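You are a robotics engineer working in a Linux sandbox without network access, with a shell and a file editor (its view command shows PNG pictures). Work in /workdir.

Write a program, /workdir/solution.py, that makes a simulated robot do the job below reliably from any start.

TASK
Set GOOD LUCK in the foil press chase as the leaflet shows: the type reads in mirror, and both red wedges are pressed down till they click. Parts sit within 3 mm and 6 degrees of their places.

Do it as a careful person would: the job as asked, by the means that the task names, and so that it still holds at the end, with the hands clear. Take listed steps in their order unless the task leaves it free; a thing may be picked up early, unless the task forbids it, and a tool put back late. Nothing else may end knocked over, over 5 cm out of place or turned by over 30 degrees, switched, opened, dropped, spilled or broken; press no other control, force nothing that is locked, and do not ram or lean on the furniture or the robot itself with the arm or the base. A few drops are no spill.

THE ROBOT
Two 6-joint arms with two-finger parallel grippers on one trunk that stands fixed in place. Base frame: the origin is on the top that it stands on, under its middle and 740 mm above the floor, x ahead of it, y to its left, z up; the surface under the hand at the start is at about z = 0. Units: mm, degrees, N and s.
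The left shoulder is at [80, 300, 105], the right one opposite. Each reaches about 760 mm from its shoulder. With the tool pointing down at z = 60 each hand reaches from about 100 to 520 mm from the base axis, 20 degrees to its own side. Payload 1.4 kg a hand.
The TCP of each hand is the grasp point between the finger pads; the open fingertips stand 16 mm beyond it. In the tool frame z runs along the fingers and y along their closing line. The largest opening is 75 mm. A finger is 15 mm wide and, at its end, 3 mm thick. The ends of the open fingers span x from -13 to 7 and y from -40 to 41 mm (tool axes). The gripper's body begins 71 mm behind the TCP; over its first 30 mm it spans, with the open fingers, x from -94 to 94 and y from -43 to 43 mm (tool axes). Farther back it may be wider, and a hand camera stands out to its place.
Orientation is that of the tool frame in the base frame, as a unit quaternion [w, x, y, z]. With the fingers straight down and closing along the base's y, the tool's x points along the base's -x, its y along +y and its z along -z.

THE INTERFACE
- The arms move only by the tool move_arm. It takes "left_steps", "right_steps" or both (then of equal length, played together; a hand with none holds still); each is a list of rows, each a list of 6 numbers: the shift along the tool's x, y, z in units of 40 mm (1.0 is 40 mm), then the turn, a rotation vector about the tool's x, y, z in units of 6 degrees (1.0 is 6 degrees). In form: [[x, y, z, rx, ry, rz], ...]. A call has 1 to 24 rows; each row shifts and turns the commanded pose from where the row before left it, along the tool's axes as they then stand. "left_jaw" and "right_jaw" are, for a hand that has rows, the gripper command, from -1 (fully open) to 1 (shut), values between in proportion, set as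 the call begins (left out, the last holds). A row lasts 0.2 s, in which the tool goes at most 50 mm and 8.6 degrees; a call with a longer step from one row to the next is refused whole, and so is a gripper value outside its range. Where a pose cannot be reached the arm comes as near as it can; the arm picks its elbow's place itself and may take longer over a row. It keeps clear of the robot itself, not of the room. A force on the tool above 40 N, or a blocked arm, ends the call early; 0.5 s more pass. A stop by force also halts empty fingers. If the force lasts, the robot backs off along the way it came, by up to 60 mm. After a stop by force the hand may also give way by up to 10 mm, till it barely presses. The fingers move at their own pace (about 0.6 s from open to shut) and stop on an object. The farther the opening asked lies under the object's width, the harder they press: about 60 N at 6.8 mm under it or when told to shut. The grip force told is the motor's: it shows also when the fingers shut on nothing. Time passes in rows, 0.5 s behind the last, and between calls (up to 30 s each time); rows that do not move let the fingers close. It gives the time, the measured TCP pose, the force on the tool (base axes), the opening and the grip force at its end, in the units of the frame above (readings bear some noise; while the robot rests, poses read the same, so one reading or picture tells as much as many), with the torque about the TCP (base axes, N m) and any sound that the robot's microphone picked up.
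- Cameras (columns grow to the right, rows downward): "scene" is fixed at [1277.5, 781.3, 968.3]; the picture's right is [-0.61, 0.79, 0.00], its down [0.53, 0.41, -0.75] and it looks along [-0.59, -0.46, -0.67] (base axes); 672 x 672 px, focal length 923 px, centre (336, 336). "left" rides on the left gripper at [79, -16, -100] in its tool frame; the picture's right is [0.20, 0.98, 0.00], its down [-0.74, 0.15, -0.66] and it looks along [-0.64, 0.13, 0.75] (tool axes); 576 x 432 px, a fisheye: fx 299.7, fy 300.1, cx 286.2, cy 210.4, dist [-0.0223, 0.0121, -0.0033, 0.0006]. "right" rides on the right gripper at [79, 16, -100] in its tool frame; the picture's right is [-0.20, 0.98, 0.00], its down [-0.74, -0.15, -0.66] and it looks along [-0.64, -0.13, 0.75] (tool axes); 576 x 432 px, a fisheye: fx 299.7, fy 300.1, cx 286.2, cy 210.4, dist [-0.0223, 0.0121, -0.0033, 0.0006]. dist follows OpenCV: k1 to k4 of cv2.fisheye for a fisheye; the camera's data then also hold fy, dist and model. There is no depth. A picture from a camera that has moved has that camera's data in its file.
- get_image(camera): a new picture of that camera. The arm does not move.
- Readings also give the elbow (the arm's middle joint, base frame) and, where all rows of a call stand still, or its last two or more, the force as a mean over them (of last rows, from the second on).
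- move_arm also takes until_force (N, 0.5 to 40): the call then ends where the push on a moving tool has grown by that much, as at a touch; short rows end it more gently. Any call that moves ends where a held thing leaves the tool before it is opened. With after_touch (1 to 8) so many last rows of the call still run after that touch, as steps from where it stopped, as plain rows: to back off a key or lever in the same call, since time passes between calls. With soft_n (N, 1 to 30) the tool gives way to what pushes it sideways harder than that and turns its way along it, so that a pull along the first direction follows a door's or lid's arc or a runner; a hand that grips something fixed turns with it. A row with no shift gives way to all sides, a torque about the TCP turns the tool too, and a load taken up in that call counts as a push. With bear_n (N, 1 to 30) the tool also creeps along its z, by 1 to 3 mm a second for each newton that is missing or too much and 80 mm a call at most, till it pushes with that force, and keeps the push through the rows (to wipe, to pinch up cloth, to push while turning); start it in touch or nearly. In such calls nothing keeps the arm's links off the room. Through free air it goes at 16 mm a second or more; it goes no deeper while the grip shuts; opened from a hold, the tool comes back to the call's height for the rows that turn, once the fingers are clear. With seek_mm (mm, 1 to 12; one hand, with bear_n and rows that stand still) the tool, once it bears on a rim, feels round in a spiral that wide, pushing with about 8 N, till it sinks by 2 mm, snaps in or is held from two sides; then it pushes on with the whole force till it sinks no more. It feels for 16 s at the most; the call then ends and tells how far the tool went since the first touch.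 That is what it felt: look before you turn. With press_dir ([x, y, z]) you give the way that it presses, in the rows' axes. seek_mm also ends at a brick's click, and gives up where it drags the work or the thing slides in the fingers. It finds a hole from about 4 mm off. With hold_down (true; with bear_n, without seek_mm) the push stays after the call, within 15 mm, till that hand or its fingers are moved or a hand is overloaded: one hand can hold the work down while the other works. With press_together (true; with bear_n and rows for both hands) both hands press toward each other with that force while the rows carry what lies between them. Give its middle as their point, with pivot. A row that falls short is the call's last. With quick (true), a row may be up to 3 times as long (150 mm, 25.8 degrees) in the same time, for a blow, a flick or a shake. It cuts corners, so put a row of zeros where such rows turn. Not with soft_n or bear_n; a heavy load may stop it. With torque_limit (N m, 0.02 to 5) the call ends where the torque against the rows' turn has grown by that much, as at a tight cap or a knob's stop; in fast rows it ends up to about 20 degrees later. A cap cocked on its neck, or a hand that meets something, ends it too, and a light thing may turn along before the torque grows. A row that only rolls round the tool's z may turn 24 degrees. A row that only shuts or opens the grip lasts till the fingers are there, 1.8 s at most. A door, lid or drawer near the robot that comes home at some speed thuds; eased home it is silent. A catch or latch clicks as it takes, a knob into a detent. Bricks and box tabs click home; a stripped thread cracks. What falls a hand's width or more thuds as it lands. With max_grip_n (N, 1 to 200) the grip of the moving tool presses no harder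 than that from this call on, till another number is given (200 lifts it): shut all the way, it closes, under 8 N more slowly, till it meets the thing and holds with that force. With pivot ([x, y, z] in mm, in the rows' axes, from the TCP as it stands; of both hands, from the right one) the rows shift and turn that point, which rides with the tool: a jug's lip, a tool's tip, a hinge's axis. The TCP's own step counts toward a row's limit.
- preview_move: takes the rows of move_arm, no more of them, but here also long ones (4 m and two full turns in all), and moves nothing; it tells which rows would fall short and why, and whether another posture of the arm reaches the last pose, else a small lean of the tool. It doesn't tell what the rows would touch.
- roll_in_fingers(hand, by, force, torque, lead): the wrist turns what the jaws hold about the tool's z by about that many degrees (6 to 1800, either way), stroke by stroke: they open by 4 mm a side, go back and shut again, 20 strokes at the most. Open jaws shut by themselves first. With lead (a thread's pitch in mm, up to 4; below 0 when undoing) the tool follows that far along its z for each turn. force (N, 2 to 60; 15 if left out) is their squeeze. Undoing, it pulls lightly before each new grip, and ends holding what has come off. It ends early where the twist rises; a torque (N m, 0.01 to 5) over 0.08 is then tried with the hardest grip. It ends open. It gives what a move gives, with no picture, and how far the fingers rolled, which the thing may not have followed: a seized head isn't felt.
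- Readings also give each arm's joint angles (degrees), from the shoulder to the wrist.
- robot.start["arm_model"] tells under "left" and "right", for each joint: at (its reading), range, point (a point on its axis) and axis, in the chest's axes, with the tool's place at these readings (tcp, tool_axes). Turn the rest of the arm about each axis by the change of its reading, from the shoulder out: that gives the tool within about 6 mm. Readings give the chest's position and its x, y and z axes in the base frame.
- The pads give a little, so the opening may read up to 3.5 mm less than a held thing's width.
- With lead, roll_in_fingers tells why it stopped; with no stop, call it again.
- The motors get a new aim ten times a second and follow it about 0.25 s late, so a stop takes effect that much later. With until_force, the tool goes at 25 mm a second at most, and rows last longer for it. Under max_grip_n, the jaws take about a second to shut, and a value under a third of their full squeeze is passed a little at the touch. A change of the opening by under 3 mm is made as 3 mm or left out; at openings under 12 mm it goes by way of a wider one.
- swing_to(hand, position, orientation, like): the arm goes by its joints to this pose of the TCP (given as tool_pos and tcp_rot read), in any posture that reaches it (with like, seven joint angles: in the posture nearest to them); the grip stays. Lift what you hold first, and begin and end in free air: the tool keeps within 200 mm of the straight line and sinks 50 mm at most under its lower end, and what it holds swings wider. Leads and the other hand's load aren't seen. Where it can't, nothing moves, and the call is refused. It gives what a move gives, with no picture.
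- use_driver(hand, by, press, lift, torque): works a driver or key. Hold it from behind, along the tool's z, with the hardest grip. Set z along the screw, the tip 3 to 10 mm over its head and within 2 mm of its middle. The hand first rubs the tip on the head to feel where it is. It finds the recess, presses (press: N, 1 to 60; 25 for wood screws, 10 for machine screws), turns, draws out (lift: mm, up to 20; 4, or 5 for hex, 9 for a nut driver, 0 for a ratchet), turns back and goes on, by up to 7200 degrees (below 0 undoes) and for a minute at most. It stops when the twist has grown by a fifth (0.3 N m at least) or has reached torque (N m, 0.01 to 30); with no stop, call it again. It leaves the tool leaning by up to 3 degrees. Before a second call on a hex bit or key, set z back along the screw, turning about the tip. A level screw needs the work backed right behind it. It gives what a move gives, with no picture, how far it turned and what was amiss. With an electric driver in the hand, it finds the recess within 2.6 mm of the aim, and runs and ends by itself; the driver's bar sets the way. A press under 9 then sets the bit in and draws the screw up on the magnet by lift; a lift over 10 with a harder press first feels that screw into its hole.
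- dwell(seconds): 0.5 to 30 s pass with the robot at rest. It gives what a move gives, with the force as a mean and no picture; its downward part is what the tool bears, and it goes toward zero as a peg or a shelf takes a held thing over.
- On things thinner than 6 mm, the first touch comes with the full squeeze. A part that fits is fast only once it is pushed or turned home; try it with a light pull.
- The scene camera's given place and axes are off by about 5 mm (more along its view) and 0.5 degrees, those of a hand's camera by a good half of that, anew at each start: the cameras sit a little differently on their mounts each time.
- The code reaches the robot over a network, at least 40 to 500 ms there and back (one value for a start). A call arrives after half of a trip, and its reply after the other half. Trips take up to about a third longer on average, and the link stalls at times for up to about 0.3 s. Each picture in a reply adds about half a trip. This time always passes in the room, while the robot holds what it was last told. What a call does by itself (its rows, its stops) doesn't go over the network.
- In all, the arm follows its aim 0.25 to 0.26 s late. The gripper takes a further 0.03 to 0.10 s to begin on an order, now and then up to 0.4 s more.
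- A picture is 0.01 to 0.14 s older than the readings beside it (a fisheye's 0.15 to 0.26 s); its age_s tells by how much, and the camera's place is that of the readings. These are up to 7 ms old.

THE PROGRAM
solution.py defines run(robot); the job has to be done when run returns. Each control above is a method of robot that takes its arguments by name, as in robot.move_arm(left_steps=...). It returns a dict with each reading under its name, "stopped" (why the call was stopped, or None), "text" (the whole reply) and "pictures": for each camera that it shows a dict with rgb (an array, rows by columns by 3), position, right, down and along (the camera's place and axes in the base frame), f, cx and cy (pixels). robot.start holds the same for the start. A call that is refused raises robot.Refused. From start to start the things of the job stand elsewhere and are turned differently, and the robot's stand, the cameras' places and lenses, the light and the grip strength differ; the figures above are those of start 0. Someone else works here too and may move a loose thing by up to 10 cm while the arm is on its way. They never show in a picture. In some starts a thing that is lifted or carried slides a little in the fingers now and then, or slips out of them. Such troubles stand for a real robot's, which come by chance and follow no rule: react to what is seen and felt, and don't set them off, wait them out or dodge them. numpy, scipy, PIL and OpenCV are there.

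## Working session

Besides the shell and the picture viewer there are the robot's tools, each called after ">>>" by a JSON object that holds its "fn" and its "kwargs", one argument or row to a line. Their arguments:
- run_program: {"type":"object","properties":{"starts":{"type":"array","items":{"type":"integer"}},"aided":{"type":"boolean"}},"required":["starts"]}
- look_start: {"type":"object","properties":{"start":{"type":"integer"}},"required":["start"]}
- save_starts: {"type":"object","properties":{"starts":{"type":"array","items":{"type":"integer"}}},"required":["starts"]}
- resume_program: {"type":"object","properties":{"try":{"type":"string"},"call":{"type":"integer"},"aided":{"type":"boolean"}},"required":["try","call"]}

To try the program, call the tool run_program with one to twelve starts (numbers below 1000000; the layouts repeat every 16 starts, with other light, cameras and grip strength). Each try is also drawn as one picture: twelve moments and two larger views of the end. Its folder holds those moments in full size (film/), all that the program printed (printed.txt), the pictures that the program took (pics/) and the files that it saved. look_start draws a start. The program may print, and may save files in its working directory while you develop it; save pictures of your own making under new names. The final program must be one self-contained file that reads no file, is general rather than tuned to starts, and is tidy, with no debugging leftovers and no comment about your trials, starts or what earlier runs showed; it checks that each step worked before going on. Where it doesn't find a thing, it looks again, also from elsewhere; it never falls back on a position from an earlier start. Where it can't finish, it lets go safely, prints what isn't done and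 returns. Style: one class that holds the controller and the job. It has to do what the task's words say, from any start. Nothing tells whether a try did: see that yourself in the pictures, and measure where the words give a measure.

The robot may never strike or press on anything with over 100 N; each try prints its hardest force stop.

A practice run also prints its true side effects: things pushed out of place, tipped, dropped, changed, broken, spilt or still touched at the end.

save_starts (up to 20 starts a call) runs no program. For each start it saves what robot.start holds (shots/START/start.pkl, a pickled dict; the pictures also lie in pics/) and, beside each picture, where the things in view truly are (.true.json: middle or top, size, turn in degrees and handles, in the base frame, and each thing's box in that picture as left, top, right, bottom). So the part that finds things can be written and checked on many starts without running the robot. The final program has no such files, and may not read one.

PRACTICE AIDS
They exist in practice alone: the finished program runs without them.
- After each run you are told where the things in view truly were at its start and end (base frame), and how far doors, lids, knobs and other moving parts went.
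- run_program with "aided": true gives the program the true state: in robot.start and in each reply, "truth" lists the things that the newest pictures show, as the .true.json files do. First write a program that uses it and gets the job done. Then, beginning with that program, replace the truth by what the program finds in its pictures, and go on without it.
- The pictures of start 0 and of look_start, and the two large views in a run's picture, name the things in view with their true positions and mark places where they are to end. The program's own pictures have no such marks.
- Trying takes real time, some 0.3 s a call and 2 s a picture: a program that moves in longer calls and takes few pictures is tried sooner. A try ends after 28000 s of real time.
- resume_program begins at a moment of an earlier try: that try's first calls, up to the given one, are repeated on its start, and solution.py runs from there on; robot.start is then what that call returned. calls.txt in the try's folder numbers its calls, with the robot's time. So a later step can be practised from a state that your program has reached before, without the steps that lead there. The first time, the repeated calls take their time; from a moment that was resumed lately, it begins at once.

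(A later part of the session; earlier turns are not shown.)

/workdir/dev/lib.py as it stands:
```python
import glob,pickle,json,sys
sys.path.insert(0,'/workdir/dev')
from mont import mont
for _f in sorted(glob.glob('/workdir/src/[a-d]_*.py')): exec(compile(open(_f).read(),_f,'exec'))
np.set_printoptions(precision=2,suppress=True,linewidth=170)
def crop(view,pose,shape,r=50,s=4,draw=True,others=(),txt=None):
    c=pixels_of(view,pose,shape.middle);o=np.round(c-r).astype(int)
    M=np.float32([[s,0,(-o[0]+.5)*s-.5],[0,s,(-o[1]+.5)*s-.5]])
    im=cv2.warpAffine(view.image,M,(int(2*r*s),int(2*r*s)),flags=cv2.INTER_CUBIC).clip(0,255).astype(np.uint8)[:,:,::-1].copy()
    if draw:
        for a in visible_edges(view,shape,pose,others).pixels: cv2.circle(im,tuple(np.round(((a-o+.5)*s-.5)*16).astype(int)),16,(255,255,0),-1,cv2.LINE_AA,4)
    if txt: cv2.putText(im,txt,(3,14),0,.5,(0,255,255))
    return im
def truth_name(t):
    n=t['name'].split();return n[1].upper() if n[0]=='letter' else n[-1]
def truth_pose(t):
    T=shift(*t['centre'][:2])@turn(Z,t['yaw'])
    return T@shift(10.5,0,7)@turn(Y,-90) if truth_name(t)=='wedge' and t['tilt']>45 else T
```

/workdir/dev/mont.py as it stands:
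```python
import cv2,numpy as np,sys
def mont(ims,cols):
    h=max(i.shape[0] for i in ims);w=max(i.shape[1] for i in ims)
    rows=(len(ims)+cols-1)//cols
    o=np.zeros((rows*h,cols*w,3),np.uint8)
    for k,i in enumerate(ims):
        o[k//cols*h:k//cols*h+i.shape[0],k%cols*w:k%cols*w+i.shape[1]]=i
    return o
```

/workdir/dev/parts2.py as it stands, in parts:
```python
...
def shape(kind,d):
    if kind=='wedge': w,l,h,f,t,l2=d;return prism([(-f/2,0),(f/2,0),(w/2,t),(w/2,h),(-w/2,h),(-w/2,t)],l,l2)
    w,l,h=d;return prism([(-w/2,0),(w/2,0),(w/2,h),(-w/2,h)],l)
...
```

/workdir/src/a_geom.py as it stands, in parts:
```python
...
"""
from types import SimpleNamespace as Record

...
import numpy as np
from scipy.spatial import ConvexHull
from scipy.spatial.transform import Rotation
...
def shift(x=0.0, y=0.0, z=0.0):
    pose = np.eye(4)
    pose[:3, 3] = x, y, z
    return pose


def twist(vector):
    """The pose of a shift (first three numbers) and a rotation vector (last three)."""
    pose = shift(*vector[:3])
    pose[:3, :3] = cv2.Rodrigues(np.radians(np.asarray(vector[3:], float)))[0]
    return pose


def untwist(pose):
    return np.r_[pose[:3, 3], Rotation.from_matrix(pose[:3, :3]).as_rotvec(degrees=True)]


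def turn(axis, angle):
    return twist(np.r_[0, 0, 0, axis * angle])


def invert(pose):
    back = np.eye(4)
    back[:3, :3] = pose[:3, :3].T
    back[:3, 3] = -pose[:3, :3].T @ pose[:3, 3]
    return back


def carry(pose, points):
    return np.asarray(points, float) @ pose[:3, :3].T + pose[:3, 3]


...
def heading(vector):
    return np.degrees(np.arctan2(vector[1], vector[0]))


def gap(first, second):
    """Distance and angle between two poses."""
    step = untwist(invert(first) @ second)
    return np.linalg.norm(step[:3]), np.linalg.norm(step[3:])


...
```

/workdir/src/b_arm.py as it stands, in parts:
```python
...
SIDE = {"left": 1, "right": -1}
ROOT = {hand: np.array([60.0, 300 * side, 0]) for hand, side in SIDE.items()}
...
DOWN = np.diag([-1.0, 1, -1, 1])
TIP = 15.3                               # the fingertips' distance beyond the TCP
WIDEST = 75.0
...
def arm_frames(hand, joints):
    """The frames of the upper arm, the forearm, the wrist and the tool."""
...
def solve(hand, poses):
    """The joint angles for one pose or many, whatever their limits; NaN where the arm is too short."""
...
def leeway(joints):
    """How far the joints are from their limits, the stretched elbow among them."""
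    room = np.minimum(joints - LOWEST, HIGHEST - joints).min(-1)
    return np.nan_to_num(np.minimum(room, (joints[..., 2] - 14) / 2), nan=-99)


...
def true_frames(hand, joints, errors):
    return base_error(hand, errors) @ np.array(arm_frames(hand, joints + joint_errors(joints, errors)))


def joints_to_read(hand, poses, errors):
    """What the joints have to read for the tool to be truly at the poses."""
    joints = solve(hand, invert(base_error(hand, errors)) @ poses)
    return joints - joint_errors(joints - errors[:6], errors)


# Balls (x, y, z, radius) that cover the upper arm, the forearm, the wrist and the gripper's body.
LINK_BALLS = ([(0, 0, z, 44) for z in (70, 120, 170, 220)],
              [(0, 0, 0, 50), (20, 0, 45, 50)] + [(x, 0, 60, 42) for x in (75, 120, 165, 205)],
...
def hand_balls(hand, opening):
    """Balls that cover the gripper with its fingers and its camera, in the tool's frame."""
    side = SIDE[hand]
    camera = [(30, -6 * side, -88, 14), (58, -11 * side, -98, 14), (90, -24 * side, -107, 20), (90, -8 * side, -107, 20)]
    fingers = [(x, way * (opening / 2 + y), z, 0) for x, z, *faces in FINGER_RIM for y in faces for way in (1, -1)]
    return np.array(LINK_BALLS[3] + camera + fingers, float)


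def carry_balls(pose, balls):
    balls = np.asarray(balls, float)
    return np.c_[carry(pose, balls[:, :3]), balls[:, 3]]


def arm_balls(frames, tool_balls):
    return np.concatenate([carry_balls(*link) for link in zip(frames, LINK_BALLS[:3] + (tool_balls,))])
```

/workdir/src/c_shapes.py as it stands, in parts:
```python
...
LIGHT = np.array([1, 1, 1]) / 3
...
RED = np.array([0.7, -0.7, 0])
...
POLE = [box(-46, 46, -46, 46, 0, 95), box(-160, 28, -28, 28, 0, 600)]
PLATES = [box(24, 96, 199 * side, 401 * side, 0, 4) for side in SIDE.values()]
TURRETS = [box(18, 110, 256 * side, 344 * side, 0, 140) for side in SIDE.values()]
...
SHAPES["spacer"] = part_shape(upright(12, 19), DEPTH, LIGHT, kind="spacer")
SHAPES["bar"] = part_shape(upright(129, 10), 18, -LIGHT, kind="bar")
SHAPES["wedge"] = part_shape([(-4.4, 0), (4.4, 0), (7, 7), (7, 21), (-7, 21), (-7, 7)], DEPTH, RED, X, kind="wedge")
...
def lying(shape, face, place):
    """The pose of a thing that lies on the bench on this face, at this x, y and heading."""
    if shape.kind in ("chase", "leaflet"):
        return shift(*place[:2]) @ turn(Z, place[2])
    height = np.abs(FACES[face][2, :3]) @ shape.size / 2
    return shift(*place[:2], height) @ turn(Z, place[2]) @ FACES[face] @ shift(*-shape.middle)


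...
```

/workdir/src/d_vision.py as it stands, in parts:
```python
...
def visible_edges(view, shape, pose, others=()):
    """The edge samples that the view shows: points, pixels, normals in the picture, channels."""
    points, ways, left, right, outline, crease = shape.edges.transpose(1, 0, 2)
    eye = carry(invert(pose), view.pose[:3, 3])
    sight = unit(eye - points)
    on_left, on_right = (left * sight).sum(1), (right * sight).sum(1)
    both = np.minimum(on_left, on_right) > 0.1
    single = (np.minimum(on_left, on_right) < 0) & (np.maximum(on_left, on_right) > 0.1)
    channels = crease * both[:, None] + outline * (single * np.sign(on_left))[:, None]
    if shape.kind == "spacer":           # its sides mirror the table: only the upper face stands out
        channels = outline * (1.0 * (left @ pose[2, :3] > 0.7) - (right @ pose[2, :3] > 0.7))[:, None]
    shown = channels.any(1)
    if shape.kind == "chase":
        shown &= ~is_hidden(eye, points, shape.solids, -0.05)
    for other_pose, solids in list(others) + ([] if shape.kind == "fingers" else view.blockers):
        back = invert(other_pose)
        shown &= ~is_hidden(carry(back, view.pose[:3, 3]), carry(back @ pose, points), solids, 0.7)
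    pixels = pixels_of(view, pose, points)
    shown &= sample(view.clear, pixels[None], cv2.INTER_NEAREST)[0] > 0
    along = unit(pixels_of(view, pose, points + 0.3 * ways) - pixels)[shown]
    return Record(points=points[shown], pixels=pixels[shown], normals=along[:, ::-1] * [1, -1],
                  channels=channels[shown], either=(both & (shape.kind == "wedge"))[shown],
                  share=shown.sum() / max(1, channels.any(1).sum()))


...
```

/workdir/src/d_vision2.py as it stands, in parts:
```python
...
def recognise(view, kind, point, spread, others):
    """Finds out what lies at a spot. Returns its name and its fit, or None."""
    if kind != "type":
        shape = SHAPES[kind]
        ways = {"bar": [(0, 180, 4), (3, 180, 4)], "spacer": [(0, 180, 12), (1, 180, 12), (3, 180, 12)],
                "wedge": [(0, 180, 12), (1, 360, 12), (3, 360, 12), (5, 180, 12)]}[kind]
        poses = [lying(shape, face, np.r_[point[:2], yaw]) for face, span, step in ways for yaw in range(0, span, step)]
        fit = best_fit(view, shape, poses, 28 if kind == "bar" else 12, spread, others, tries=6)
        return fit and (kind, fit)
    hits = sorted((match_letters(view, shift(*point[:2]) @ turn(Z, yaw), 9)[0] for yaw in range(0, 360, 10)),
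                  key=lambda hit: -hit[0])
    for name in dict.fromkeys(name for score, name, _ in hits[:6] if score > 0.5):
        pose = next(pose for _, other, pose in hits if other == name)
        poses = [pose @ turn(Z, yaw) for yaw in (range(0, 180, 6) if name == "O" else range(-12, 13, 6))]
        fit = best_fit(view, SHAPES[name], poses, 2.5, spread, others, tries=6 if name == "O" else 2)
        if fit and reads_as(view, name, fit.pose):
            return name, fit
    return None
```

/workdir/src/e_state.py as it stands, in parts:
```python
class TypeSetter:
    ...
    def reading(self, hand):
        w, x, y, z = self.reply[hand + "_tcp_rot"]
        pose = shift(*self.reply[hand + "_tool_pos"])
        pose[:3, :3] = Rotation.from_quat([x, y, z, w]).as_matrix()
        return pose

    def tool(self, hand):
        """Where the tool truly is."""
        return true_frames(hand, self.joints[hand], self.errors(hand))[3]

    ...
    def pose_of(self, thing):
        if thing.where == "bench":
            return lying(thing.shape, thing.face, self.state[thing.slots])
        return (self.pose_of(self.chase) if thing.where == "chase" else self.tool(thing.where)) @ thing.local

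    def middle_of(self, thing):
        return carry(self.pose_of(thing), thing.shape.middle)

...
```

View /workdir/dev/m0.png

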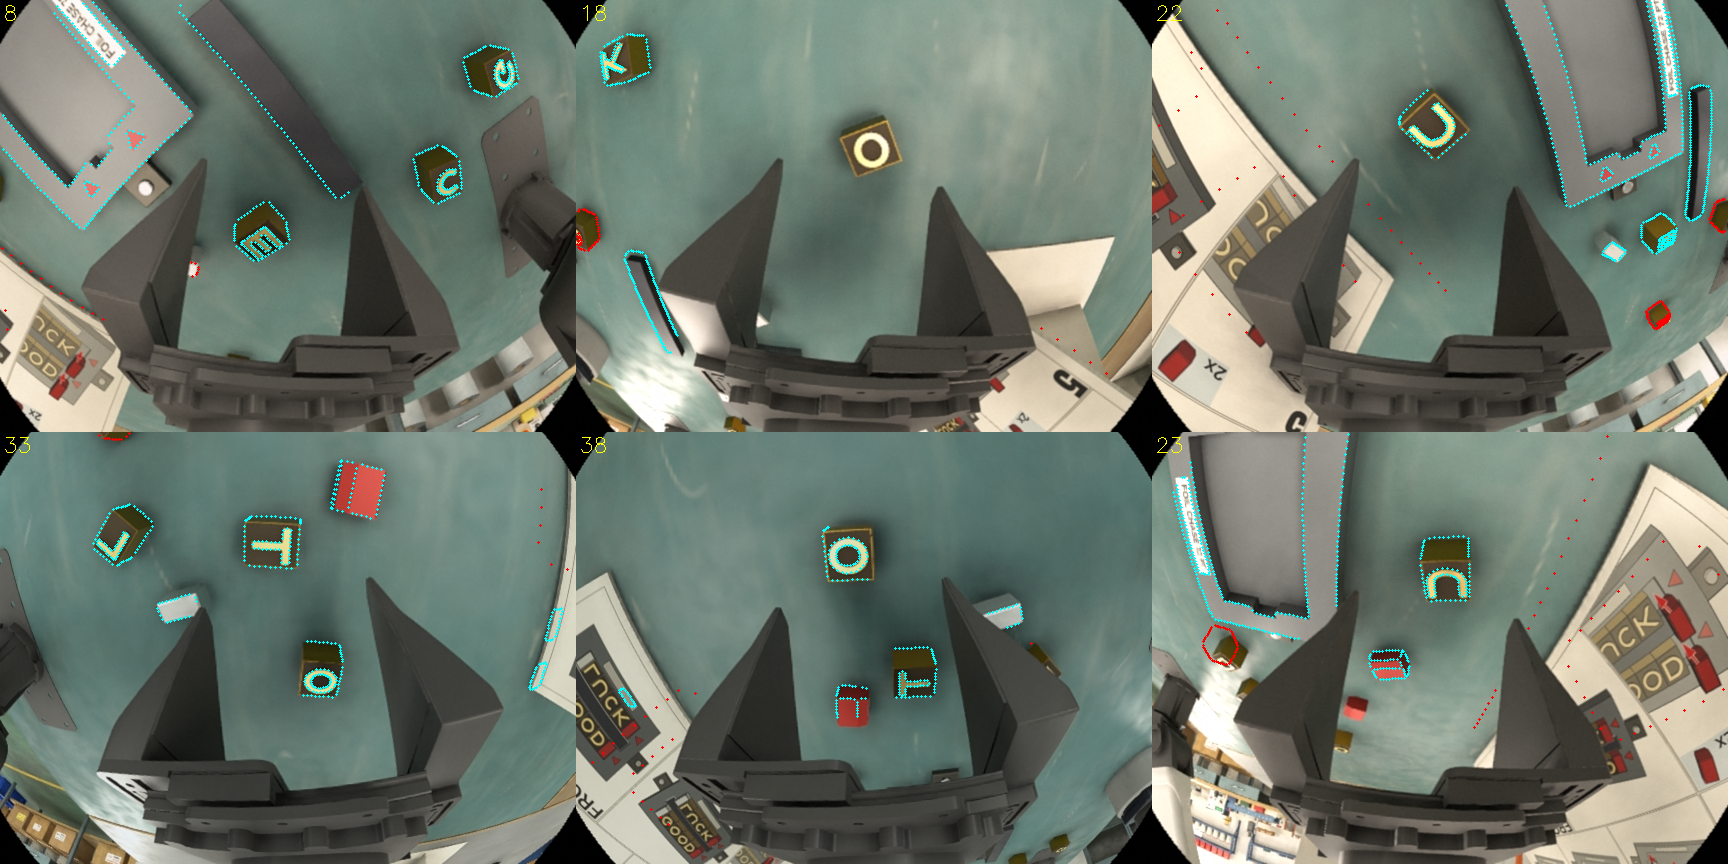

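```bash
cd /workdir && python - <<'EOF'
import sys;sys.path.insert(0,'dev')
from lib import *
D=pickle.load(open('runs/007_start12/log.pkl','rb'))
prev={}
for i,l in enumerate([dict(truth=D['start']['truth'],cam='start',read=D['start'])]+D['log']):
    for t in l['truth']:
        n=truth_name(t)
        if n in('leaflet','G','U') and prev.get(n)!=(t['centre'],t['yaw']): print(i-1,l['cam'],n,t['centre'],t['yaw'],t['tilt'],l['read']['clock']);prev[n]=(t['centre'],t['yaw'])
for i,(h,c,r) in enumerate(D['moves'][:28]): print(i,h,c[0].round(),np.round(heading(c[1][:,0])),r[h+'_tool_pos'],r[h+'_wrist_force'],r['stopped'],r['clock'],r.get('sound'))
EOF
ls runs/007_start12; tail -30 runs/007_start12/printed.txt | cut -c1-250
```

```text
-1 start G [123.0, 125.0, 12.0] 86.0 0 0.0
-1 start U [392.0, -2.0, 12.0] -164.0 0 0.0
-1 start leaflet [554.0, 3.0, 133.0] -83.0 0 0.0
2 left G [74.0, 157.0, 12.0] 86.0 0 22.5
20 left leaflet [558.0, -2.0, 133.0] -84.0 0 123.4
21 left leaflet [579.0, -111.0, 133.0] -78.0 0 127.8
22 left U [396.0, -1.0, 12.0] -161.0 0 135.8
22 left leaflet [594.0, -103.0, 133.0] -82.0 0 135.8
0 left [300. 200. 100.] 160.0 [300.3, 200.3, 99.5] [2.7, -1.8, 1.1] None 1.8 None
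1 left [ 99. 119.  50.] 15.0 [101.0, 119.0, 49.4] [-2.0, -0.5, -1.7] None 9.4 None
2 left [131. 102.  50.] 110.0 [132.4, 102.6, 49.4] [-0.4, 1.8, -0.4] None 16.0 None
3 left [145. 135.  50.] -155.0 [146.5, 135.6, 49.6] [1.4, -2.6, 1.0] None 22.5 None
4 left [118. 185.  50.] 33.0 [103.0, 185.6, 44.2] [1.0, -0.6, 0.8] None 28.8 None
5 left [154. 179.  50.] 128.0 [153.2, 179.2, 49.2] [-1.7, 2.4, -1.3] None 30.2 None
6 left [157. 215.  50.] -137.0 [157.3, 216.2, 50.1] [2.7, -2.6, 1.0] None 35.4 None
7 left [173.  96.  50.] 30.0 [158.1, 212.2, 46.4] [0.2, 0.4, 0.2] None 41.9 None
8 left [208.  88.  50.] 125.0 [207.2, 87.0, 51.3] [-2.1, 2.8, -0.2] None 44.2 None
9 left [213. 124.  50.] -140.0 [213.1, 123.6, 49.7] [2.1, -2.0, 1.5] None 48.0 None
10 left [225. 304.  50.] 95.0 [224.6, 300.6, 49.6] [1.5, -0.5, 1.1] None 54.8 None
11 left [247. 332.  50.] -170.0 [246.9, 331.7, 49.7] [-1.7, -1.4, -0.6] None 61.3 None
12 left [217. 352.  50.] -75.0 [217.3, 350.3, 50.1] [0.3, 0.0, 1.3] None 67.8 None
13 left [234. 142.  50.] 49.0 [232.2, 142.3, 49.6] [1.1, 1.8, 0.1] None 80.6 None
14 left [270. 145.  50.] 144.0 [269.3, 143.7, 51.0] [-3.6, 2.9, -0.6] None 84.3 None
15 left [263. 181.  50.] -121.0 [263.0, 180.3, 50.5] [0.1, -0.7, -0.3] None 88.1 None
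16 left [290. 124.  50.] 52.0 [289.3, 123.8, 49.9] [-0.4, 1.5, -0.1] None 95.4 None
17 left [326. 130.  50.] 147.0 [324.4, 128.9, 51.4] [-3.6, 1.3, -0.2] None 99.2 None
18 left [316. 165.  50.] -118.0 [315.4, 163.8, 49.2] [2.0, 0.5, 0.1] None 103.0 None
19 left [376. 252.  50.] 81.0 [375.4, 250.0, 50.3] [1.1, 0.2, 0.4] None 110.5 None
20 left [380. 300.  50.] -89.0 [379.5, 297.3, 49.4] [-3.8, -0.3, -0.8] None 118.0 None
21 left [394. 256.  50.] 126.0 [392.5, 254.0, 51.2] [-2.5, 0.4, -0.2] None 123.4 None
22 left [374. -19.  50.] 43.0 [373.2, -20.0, 52.0] [3.0, -4.5, 0.6] None 127.8 None
23 left [407.  17.  50.] -127.0 [404.3, 13.1, 53.9] [-5.9, 2.2, 0.0] None 135.8 None
24 left [391. -26.  61.] 88.0 [392.8, -22.8, 54.2] [-0.7, 0.4, -0.5] None 142.4 None
25 left [300. 200. 100.] 160.0 [299.3, 198.0, 100.9] [4.6, -1.6, 0.9] None 147.1 None
26 left [250. 430. 110.] -145.0 [251.3, 428.3, 111.2] [3.1, 2.7, 1.7] None 150.2 None
27 right [ 300. -200.  100.] -160.0 [300.3, -201.5, 99.6] [2.1, 1.1, 0.5] None 152.0 None
calls.txt
film
film.png
log.pkl
pics
printed.txt
solution.py
go left [394.3 256.1  49.8] err [-1.8 -2.1  1.4] [-0.1 -0.2 -0. ] [-2.5, 0.4, -0.2] 75.0 None 123.4 
go left [374.  -18.6  49.8] err [-0.8 -1.4  2.2] [-0.3 -0.2  0.1] [3.0, -4.5, 0.6] 75.0 None 127.8 
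go left [406.8  17.5  49.8] err [-2.5 -4.4  4.1] [-0.8 -0.3 -1. ] [-5.9, 2.2, 0.0] 75.0 None 135.8 
go left [391.  -26.1  61.5] err [ 1.8  3.3 -7.3] [0.9 0.5 1. ] [-0.7, 0.4, -0.5] 75.0 None 142.4 
go left [300. 200. 100.] err [-0.7 -2.   0.9] [-0.1  0.  -0.5] [4.6, -1.6, 0.9] 75.0 None 147.1 
go left [250. 430. 110.] err [ 1.3 -1.7  1.2] [-0.  -0.4 -0.7] [3.1, 2.7, 1.7] 75.0 None 150.2 
go right [ 300. -200.  100.] err [ 0.3 -1.5 -0.4] [-0.   0.2 -0.1] [2.1, 1.1, 0.5] 75.0 None 152.0 
go right [ 241.5 -156.9   49.8] err [-0.7 -0.4  0.6] [-0.2 -0.1  0.4] [0.8, 0.0, 1.6] 75.0 None 155.5 
go right [ 243.5 -120.9   49.8] err [ 0.1 -0.3 -0.2] [ 0.2 -0.1 -0.3] [-0.5, -1.7, -0.5] 75.0 None 159.3 
go right [ 207.5 -122.1   49.8] err [ 1.1 -0.1 -0.2] [ 0.1  0.1 -0.2] [2.4, 3.3, -0.3] 75.0 None 163.1 
go right [ 235.7 -232.4   49.8] err [1.2 0.  0.4] [-0.2 -0.2  0.3] [0.3, -0.5, -0.7] 75.0 None 176.2 
go right [ 247.5 -198.3   49.8] err [0.7 0.3 0.2] [ 0.2 -0.3 -0.4] [-3.7, -1.7, -0.1] 75.0 None 179.7 
go right [ 212.5 -189.6   49.8] err [1.  0.1 0.3] [-0.1  0.2 -0.3] [0.9, 3.4, -0.6] 75.0 None 183.6 
go right [ 261.4 -278.2   49.8] err [-1.1  0.7  0.5] [-0.   0.2  0.3] [1.8, -1.4, -1.5] 75.0 None 196.3 
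go right [ 281.8 -248.5   49.8] err [ 0.1 -0.   1.1] [ 0.1 -0.1 -0.4] [-4.2, -1.4, -1.2] 75.0 None 199.8 
go right [ 250.4 -230.8   49.8] err [ 0.6 -1.4 -0. ] [-0.   0.  -0.5] [1.7, 2.5, 0.2] 75.0 None 203.5 
go right [ 315.4 -243.9   49.8] err [ 0.5 -0.7  0.1] [-0.2 -0.1  0.3] [-1.4, 0.1, -1.1] 75.0 None 210.4 
go right [ 333.3 -212.5   49.8] err [0.5 0.3 0.5] [ 0.3 -0.3 -0.7] [-2.2, 0.2, -0.2] 75.0 None 214.2 
go right [ 300.5 -197.4   49.8] err [ 0.3 -0.1  0.3] [ 0.3  0.4 -0.3] [2.5, 0.8, 0.0] 75.0 None 218.0 
go right [ 334.1 -321.4   49.8] err [-0.6  1.2 -1.1] [-0.3  0.3  0.3] [-1.5, 1.8, 0.1] 75.0 None 225.3 
go right [ 360.5 -296.7   49.8] err [ 0.   0.1 -0.1] [ 0.1 -0.2 -0.5] [-5.8, -0.1, -0.8] 75.0 None 229.1 
go right [ 333.6 -272.7   49.8] err [-0.8  0.4 -0.7] [ 0.1  0.3 -0.2] [1.5, -0.3, -0.4] 75.0 None 232.9 
go right [ 358.4 -216.6   49.8] err [-0.2  0.3  0.4] [ 0.  -0.1  0.2] [-2.6, -0.4, -0.4] 75.0 None 240.2 
go right [ 374.7 -184.7   61.5] err [-1.1 -0.5 -1.6] [-0.   0.7 -0.5] [0.7, 0.8, -0.4] 75.0 None 244.2 
go right [ 341.6 -170.9   49.8] err [0.6 0.3 1.4] [ 0.7 -0.3 -0.4] [0.9, 0.4, 0.1] 75.0 None 248.2 
go right [ 389.1 -123.8   49.8] err [-0.4  0.5  0.7] [-0.3 -0.4  0.4] [-1.7, 0.0, -1.4] 75.0 None 255.9 
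go right [363.3 -82.4  49.8] err [-0.   0.5  0.5] [ 0.1 -0.1 -0.4] [3.0, 4.3, 0.8] 75.0 None 263.6 
go right [381.4 -77.8  49.8] err [-1.2  0.8  1.5] [ 0.2 -0.4  0.1] [1.5, 0.2, -0.2] 75.0 None 266.0 
go right [ 300. -200.  100.] err [ 1.   1.1 -0.5] [-0.2 -0.   0.2] [4.6, 1.7, 0.6] 75.0 None 269.3 
go right [ 250. -430.  110.] err [ 0.   0.7 -0.3] [-0.2 -0.2  0.2] [3.6, -0.9, 1.3] 75.0 None 272.3 
```

```bash
cd /workdir
python - <<'EOF'
s=open('src/d_vision.py').read()
s=s.replace("single = (np.minimum(on_left, on_right) < 0) & (np.maximum(on_left, on_right) > 0.1)","single = on_left * on_right < 0")
open('src/d_vision.py','w').write(s)
s=open('src/d_vision2.py').read()
s=s.replace('"bar": [(0, 180, 4), (3, 180, 4)]','"bar": [(0, 180, 3)]')
open('src/d_vision2.py','w').write(s)
s=open('src/c_shapes.py').read()
s=s.replace('18, -LIGHT, kind="bar")','18, RED - LIGHT, kind="bar")')
s+='''PAD = TIP - 4                            # where the pads bear, along the tool's z


def list_grasps(shape):
    """The ways to hold a part: the tool's poses in its frame, its width between the pads, and a cost."""
    pad = np.array([(x, 0, z) for x in np.linspace(-7, 5.5, 6) for z in TIP - np.linspace(0.5, 9.5, 6)])
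    height, poses, widths, costs = shape.size[2], [], [], []
    for across in (0,) if shape.kind == "bar" else (0, 1):
        length, width = shape.size[across], shape.size[1 - across]
        alongs = (0, 30, 58) if shape.kind == "bar" else (0, 2, 4.5, 7.5)
        ups = (6.3, 7.5) if shape.kind == "bar" else (height / 2, height - 6.5, height - 3.5)
        for along, up, flip, lean in product({way * a for a in alongs for way in (1, -1)}, ups, (0, 180),
                                             range(-180, 180, 5)):
            pose = shift(along, 0, up) @ turn(Z, flip) @ turn(Y, lean) @ DOWN @ shift(z=-PAD)
            x, _, z = carry(pose, pad).T
            bite = np.mean((np.abs(x) < length / 2) & (z > 0) & (z < height))
            if bite > 0.45:
                poses.append(turn(Z, 90 * across) @ pose)
                widths.append(width)
                costs.append(3 * (1 - bite) + 5 * abs(along) / length + across)
    return Record(poses=np.array(poses), widths=np.array(widths), costs=np.array(costs))


'''
open('src/c_shapes.py','w').write(s)
s=open('src/a_geom.py').read()
s=s.replace("from types import","from itertools import product\nfrom types import").replace("from scipy.spatial import ConvexHull","from scipy.sparse import csr_matrix\nfrom scipy.sparse.csgraph import dijkstra\nfrom scipy.spatial import ConvexHull")
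open('src/a_geom.py','w').write(s)
s=open('src/b_arm.py').read()
s=s.replace("(70, 120, 170, 220)","(125, 170, 220)")
s+='''def aimed(hand, swing, reach, height, roll=0, lean=0):
    """A tool pose by its bearing and distance from the arm's foot; the bearing counts towards the middle."""
    return (shift(*ROOT[hand]) @ turn(Z, -SIDE[hand] * swing) @ shift(reach, 0, height) @ turn(Z, roll)
            @ turn(Y, lean) @ DOWN)


def above(poses, height):
    """The poses lifted; a tool that leans far also draws back a little."""
    lifted, back = poses.copy(), -poses[..., :3, 2] * [1, 1, 0]
    lifted[..., :3, 3] += height * (Z + back * (np.linalg.norm(back, axis=-1, keepdims=True) - 0.5).clip(0) * 2)
    return lifted


def clearance(balls, room):
    """How far balls stay outside the margins of the solids and the other arm in a room."""
    depths = (room.planes[..., :3] @ balls[:, :3].T + room.planes[..., 3:]).max(1) - balls[:, 3]
    apart = np.linalg.norm(balls[:, None, :3] - room.balls[:, :3], axis=-1) - balls[:, 3:] - room.balls[:, 3]
    return min(depths.min(), apart.min())


'''
open('src/b_arm.py','w').write(s)
EOF
cat > src/f_motion.py <<'EOF'
    # ------------------------------------------------------------ moving

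    def take_reply(self, reply):
        self.reply = reply
        self.joints = {hand: solve(hand, self.reading(hand)) for hand in SIDE}
        self.sounds.append(str(reply.get("sound")))

    def send(self, hand, poses, step=40.0, rest=1, **options):
        """Leads the commanded pose through these poses, given as they read. Tells why it stopped, if it did."""
        path = [self.command[hand]]
        for pose in poses:
            start, whole = path[-1], untwist(invert(path[-1]) @ pose)
            count = int(max(np.linalg.norm(whole[:3]) / step, np.linalg.norm(whole[3:]) / min(8, step / 2))) + 1
            path += [start @ twist(whole * (i + 1) / count) for i in range(count)]
        path += [path[-1]] * rest
        for first in range(0, len(path) - 1, 24):
            piece = path[first:first + 25]
            rows = [(untwist(invert(a) @ b) / [40, 40, 40, 6, 6, 6]).tolist() for a, b in zip(piece, piece[1:])]
            self.take_reply(self.robot.move_arm(**{hand + "_steps": rows}, **options))
            self.command[hand] = piece[-1]
            if self.reply["stopped"]:
                self.command[hand] = self.reading(hand)
                return self.reply["stopped"]
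        return None

    def set_jaw(self, hand, opening):
        self.jaw[hand] = opening
        self.send(hand, [], rest=1, **{hand + "_jaw": float(1 - 2 * opening / WIDEST)})

    def read_as(self, hand, pose):
        """What the tool reads when it is truly at this pose."""
        joints = joints_to_read(hand, pose, self.errors(hand))
        if leeway(joints) < -1:
            raise RuntimeError("out of reach")
        return arm_frames(hand, joints)[3]

    def room(self, hand, without=None, parked=False):
        """What an arm has to keep clear of, each with its margin."""
        other = "left" if hand == "right" else "right"
        joints = joints_to_read(other, aimed(other, *PARKED), self.errors(other)) if parked else self.joints[other]
        balls = arm_balls(true_frames(other, joints, self.errors(other)), hand_balls(other, WIDEST)[:25])
        sideways = [self.middle_of(part)[1] for part in self.parts if part.name != "block"] + [0]
        walls = [(0, 0, 1, -1.5), (1, 0, 0, 110), (0, -1, 0, max(480, max(sideways) + 170)),
                 (0, 1, 0, max(480, 170 - min(sideways)))]
        planes = [np.tile(wall, (8, 1)) for wall in walls]
        groups = [(np.eye(4), POLE + TURRETS, 12), (np.eye(4), PLATES, 0)]
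        for thing in self.parts + [self.chase, self.leaflet]:
            if thing and thing is not without and thing.where not in SIDE:
                margin = {"chase": 0.8, "leaflet": 12}.get(thing.shape.kind, 2.5 if thing.where == "bench" else 0.6)
                groups.append((self.pose_of(thing), thing.shape.solids, margin))
        for pose, solids, margin in groups:
            planes += [np.resize(body.planes, (8, 4)) @ invert(pose) - [0, 0, 0, margin] for body in solids]
        return Record(planes=np.array(planes), balls=balls + [0, 0, 0, 20])

    def clearance_at(self, hand, joints, tool_balls, room):
        return clearance(arm_balls(true_frames(hand, joints, self.errors(hand)), tool_balls), room)

    def sweep(self, hand, start, goal):
        """Joint angles from start to goal, a row apart, along which the tool's height changes evenly."""
        ends = [arm_frames(hand, joints)[3] for joints in (start, goal)]
        length, angle = gap(*ends)
        count = int(max(length / 30, angle / 7, np.abs(goal - start).max() / 7)) + 1
        path = []
        for share in np.linspace(0, 1, count + 1)[1:]:
            joints = start + share * (goal - start)
            pose = arm_frames(hand, joints)[3]
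            pose[2, 3] = (1 - share) * ends[0][2, 3] + share * ends[1][2, 3]
            path.append(solve(hand, pose) if leeway(solve(hand, pose)) > 2 else joints)
        return path

    def find_path(self, hand, goal):
        """A free way from here to a pose, as joint angles."""
        balls, room, errors = hand_balls(hand, max(self.jaw[hand], 25)), self.room(hand), self.errors(hand)
        if self.held[hand]:
            corners = self.held[hand].shape.solids[0].corners
            points = np.unique([a + share * (b - a) for a in corners for b in corners[:2] for share in (0, 0.3, 0.7)], axis=0)
            balls = np.r_[balls, carry_balls(self.held[hand].local, np.c_[points, np.zeros(len(points))])]
        here = self.tool(hand)
        stops = [here, goal] + [above(pose, height) for pose in (here, goal) for height in (20, 50)]
        swings = [self.joints[hand][0], solve(hand, goal)[0]]
        stops += [aimed(hand, self.random.uniform(min(swings) - 20, max(swings) + 20), *self.random.uniform(
            (170, 80, -110, -20), (400, 170, 110, 20))) for _ in range(70)]
        nodes = joints_to_read(hand, np.array(stops), errors)
        nodes[0] = self.joints[hand]
        if leeway(nodes[1]) < 0:
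            raise RuntimeError("out of reach")
        spare = [self.clearance_at(hand, joints, balls, room) if i < 2 or leeway(joints) > 3 else -1
                 for i, joints in enumerate(nodes)]
        kept = [i for i in range(len(nodes)) if i < 2 or spare[i] > 8]
        lengths = np.linalg.norm((nodes[kept, None] - nodes[kept]) * [1.5, 1.5, 1.2, 1, 1, 0.6], axis=-1) + 3
        legs = {}
        for _ in range(400):
            total, before = dijkstra(lengths, indices=1, return_predecessors=True)
            if not np.isfinite(total[0]):
                break
            chain = [0]
            while chain[-1] != 1:
                chain.append(before[chain[-1]])
            for a, b in zip(chain, chain[1:]):
                if (a, b) not in legs:
                    legs[a, b] = self.sweep(hand, nodes[kept[a]], nodes[kept[b]])
                    wanted = [min(7, spare[kept[a]] - 1)] + [7] * len(legs[a, b])
                    if any(self.clearance_at(hand, joints, balls, room) < least
                           for joints, least in zip(legs[a, b][:-1], wanted)):
                        lengths[a, b] = lengths[b, a] = 0
                        break
            else:
                return [joints for leg in zip(chain, chain[1:]) for joints in legs[leg]]
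        raise RuntimeError("no free way")

    def travel(self, hand, goal, **options):
        """Takes a hand through free air to a pose; the other one is parked first."""
        other = "left" if hand == "right" else "right"
        if gap(self.tool(other), aimed(other, *PARKED))[0] > 40:
            self.drive(other, aimed(other, *PARKED))
        self.drive(hand, goal, **options)

    def drive(self, hand, goal, **options):
        poses = [arm_frames(hand, joints)[3] for joints in self.find_path(hand, goal)]
        stopped = self.send(hand, poses, 45, **options)
        length, angle = gap(self.reading(hand), poses[-1])
        if stopped or length > 8 or angle > 3:
            self.command[hand] = self.reading(hand)
            raise RuntimeError(stopped or "the arm fell short")

EOF
cat > src/g_plan.py <<'EOF'
    # ------------------------------------------------------------ planning

    def free_spots(self, part):
        """Places on the bench where a part may be put down to be taken afresh."""
        known = np.array([self.middle_of(thing) for thing in self.parts + [self.chase] if thing.name != "block"])
        room = self.room("left", without=part, parked=True)
        room.planes = room.planes[1:]
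        radius = np.linalg.norm(part.shape.size[:2]) / 2 + (12 if part.name == "bar" else 26)
        spots = [spot for spot in BENCH[self.scanned] if np.linalg.norm(known - spot, axis=1).min() < 150
                 and clearance(np.r_[spot[:2], 2, radius][None], room) > 0]
        chosen = [self.middle_of(part)]
        for spot in sorted(spots, key=lambda spot: np.linalg.norm(spot - known[-1])):
            if np.linalg.norm(chosen - spot, axis=1).min() > 55 and len(chosen) < 28:
                chosen.append(spot)
        return chosen

    def strain(self, hand, tools, least):
        """How awkward it is to work at these tool poses; infinite where the joints can't."""
        room = np.minimum(*(leeway(joints_to_read(hand, poses, self.errors(hand))) for poses in (tools, above(tools, LIFT))))
        lean = np.degrees(np.arccos(-tools[..., 2, 2].clip(-1, 1)))
        return np.where(room >= least, (lean / 30) ** 2 + (14 - room).clip(0) / 4, np.inf)

    def is_free(self, hand, tool, opening, room, spare=0.0):
        balls = hand_balls(hand, opening)
        return all(self.clearance_at(hand, joints_to_read(hand, above(tool, height), self.errors(hand)), balls, room) > spare
                   for height in (0, 12, LIFT))

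    def plan(self, part, seat):
        """The next move that brings a part towards its seat, by way of the bench if need be.

        Poses of the part and holds on it form a graph; the cheapest chain of them is checked for
        collisions link by link."""
        if part.name not in self.grasps:
            self.grasps[part.name] = list_grasps(part.shape)
        grasps, hands = self.grasps[part.name], list(SIDE)
        rooms = {hand: self.room(hand, without=part, parked=True) for hand in hands}
        count = len(grasps.poses)
        lows = {}
        seats = [self.pose_of(self.chase) @ seat @ turn(Z, yaw) for yaw in ((0, 180) if part.name in TWO_WAY else (0,))]
        faces = {0, part.face} | ({1, 2} if part.face == 5 else set())

        def links(pose, face, least, skew=0, chosen=True):
            if face not in lows:
                tools = lying(part.shape, face, (0, 0, 0)) @ grasps.poses
                balls = hand_balls("left", 40)
                heights = tools[:, 2, :3] @ balls[:, :3].T + tools[:, 2, 3:] - balls[:, 3]
                lows[face] = (heights.min(1) > 1.5) & (np.abs(tools[:, 2, 1]) < 0.1)
            usable = np.flatnonzero(lows[face] & chosen)
            tools = pose @ grasps.poses[usable]
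            pads = tools @ [0, 0, PAD, 1]
            tools[:, :3, :3] = turn(Z, skew)[:3, :3] @ tools[:, :3, :3]
            tools[:, :3, 3] = pads[:, :3] - PAD * tools[:, :3, 2]
            for side, hand in enumerate(hands):
                costs = self.strain(hand, tools, least) + grasps.costs[usable] + 5 + abs(skew) / 3
                for i in np.flatnonzero(np.isfinite(costs)):
                    yield side * count + usable[i], costs[i], tools[i]

        raise NotImplementedError
EOF
python dev/t_look.py 007 | head -32
```

```text
chase [277.57  -7.07 -89.71]
leaflet [451.47 -14.09 -82.54]
True [ 0.79 -1.69 -1.78  0.02  0.08 -0.11]
True [0.34 3.39 4.72 0.19 0.06 0.05]
0 left 1.9 C - seen [] new [('block', 0), ('G', 0), ('C', 0), ('bar', 0)] gone []
1 left 0.9 - - seen ['G', 'C', 'bar'] new [('E', 0), ('block', 0), ('spacer', 0)] gone []
2 left 0.4 C - seen ['bar'] new [('G', 0)] gone ['G']
3 left 0.2 - - seen ['C', 'G'] new [] gone []
4 left 1.5 - - seen ['C', 'G'] new [('O', 0), ('K', 0)] gone ['block']
5 left 0.4 - - seen ['C', 'bar', 'E', 'spacer'] new [] gone []
6 left 0.3 C - seen ['C', 'G', 'K'] new [] gone []
7 left 0.6 C - seen ['bar', 'E', 'spacer', 'O'] new [] gone []
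8 left 0.6 C - seen ['C', 'bar', 'E', 'G'] new [] gone []
9 left 0.3 - - seen ['G', 'O', 'K'] new [] gone []
10 left 0.4 - - seen ['E', 'K'] new [] gone []
11 left 0.3 - - seen ['C', 'K'] new [] gone []
12 left 0.8 C - seen ['C', 'bar', 'E', 'spacer'] new [('wedge', 1), ('U', 0)] gone []
13 left 0.6 C - seen ['bar', 'E', 'spacer', 'O'] new [] gone []
14 left 0.4 - - seen ['C', 'E', 'spacer', 'G'] new [] gone []
15 left 0.6 - L seen ['C', 'spacer', 'G', 'U'] new [] gone []
16 left 0.4 C - seen ['E', 'spacer', 'O', 'wedge'] new [] gone []
17 left 1.3 - - seen ['C', 'E', 'spacer'] new [] gone []
18 left 0.4 - - seen ['bar', 'O', 'K'] new [] gone []
19 left 0.4 - - seen ['O', 'K'] new [] gone []
20 left 0.3 C - seen ['E', 'spacer', 'O', 'U'] new [] gone []
21 left 0.6 C - seen ['bar', 'U'] new [('spacer', 0)] gone ['spacer']
22 left 0.7 C - seen ['bar', 'E', 'U', 'spacer'] new [] gone []
23 left 0.3 C - seen ['wedge', 'U'] new [] gone []
24 right 0.8 C - seen ['wedge'] new [('block', 0), ('D', 0)] gone ['block']
25 right 1.0 - - seen ['bar', 'D'] new [('wedge', 1), ('O', 0), ('T', 0), ('spacer', 0)] gone ['block']
26 right 0.6 C - seen ['wedge', 'U', 'D'] new [] gone []
27 right 0.3 - - seen ['wedge', 'T', 'spacer'] new [] gone []
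```

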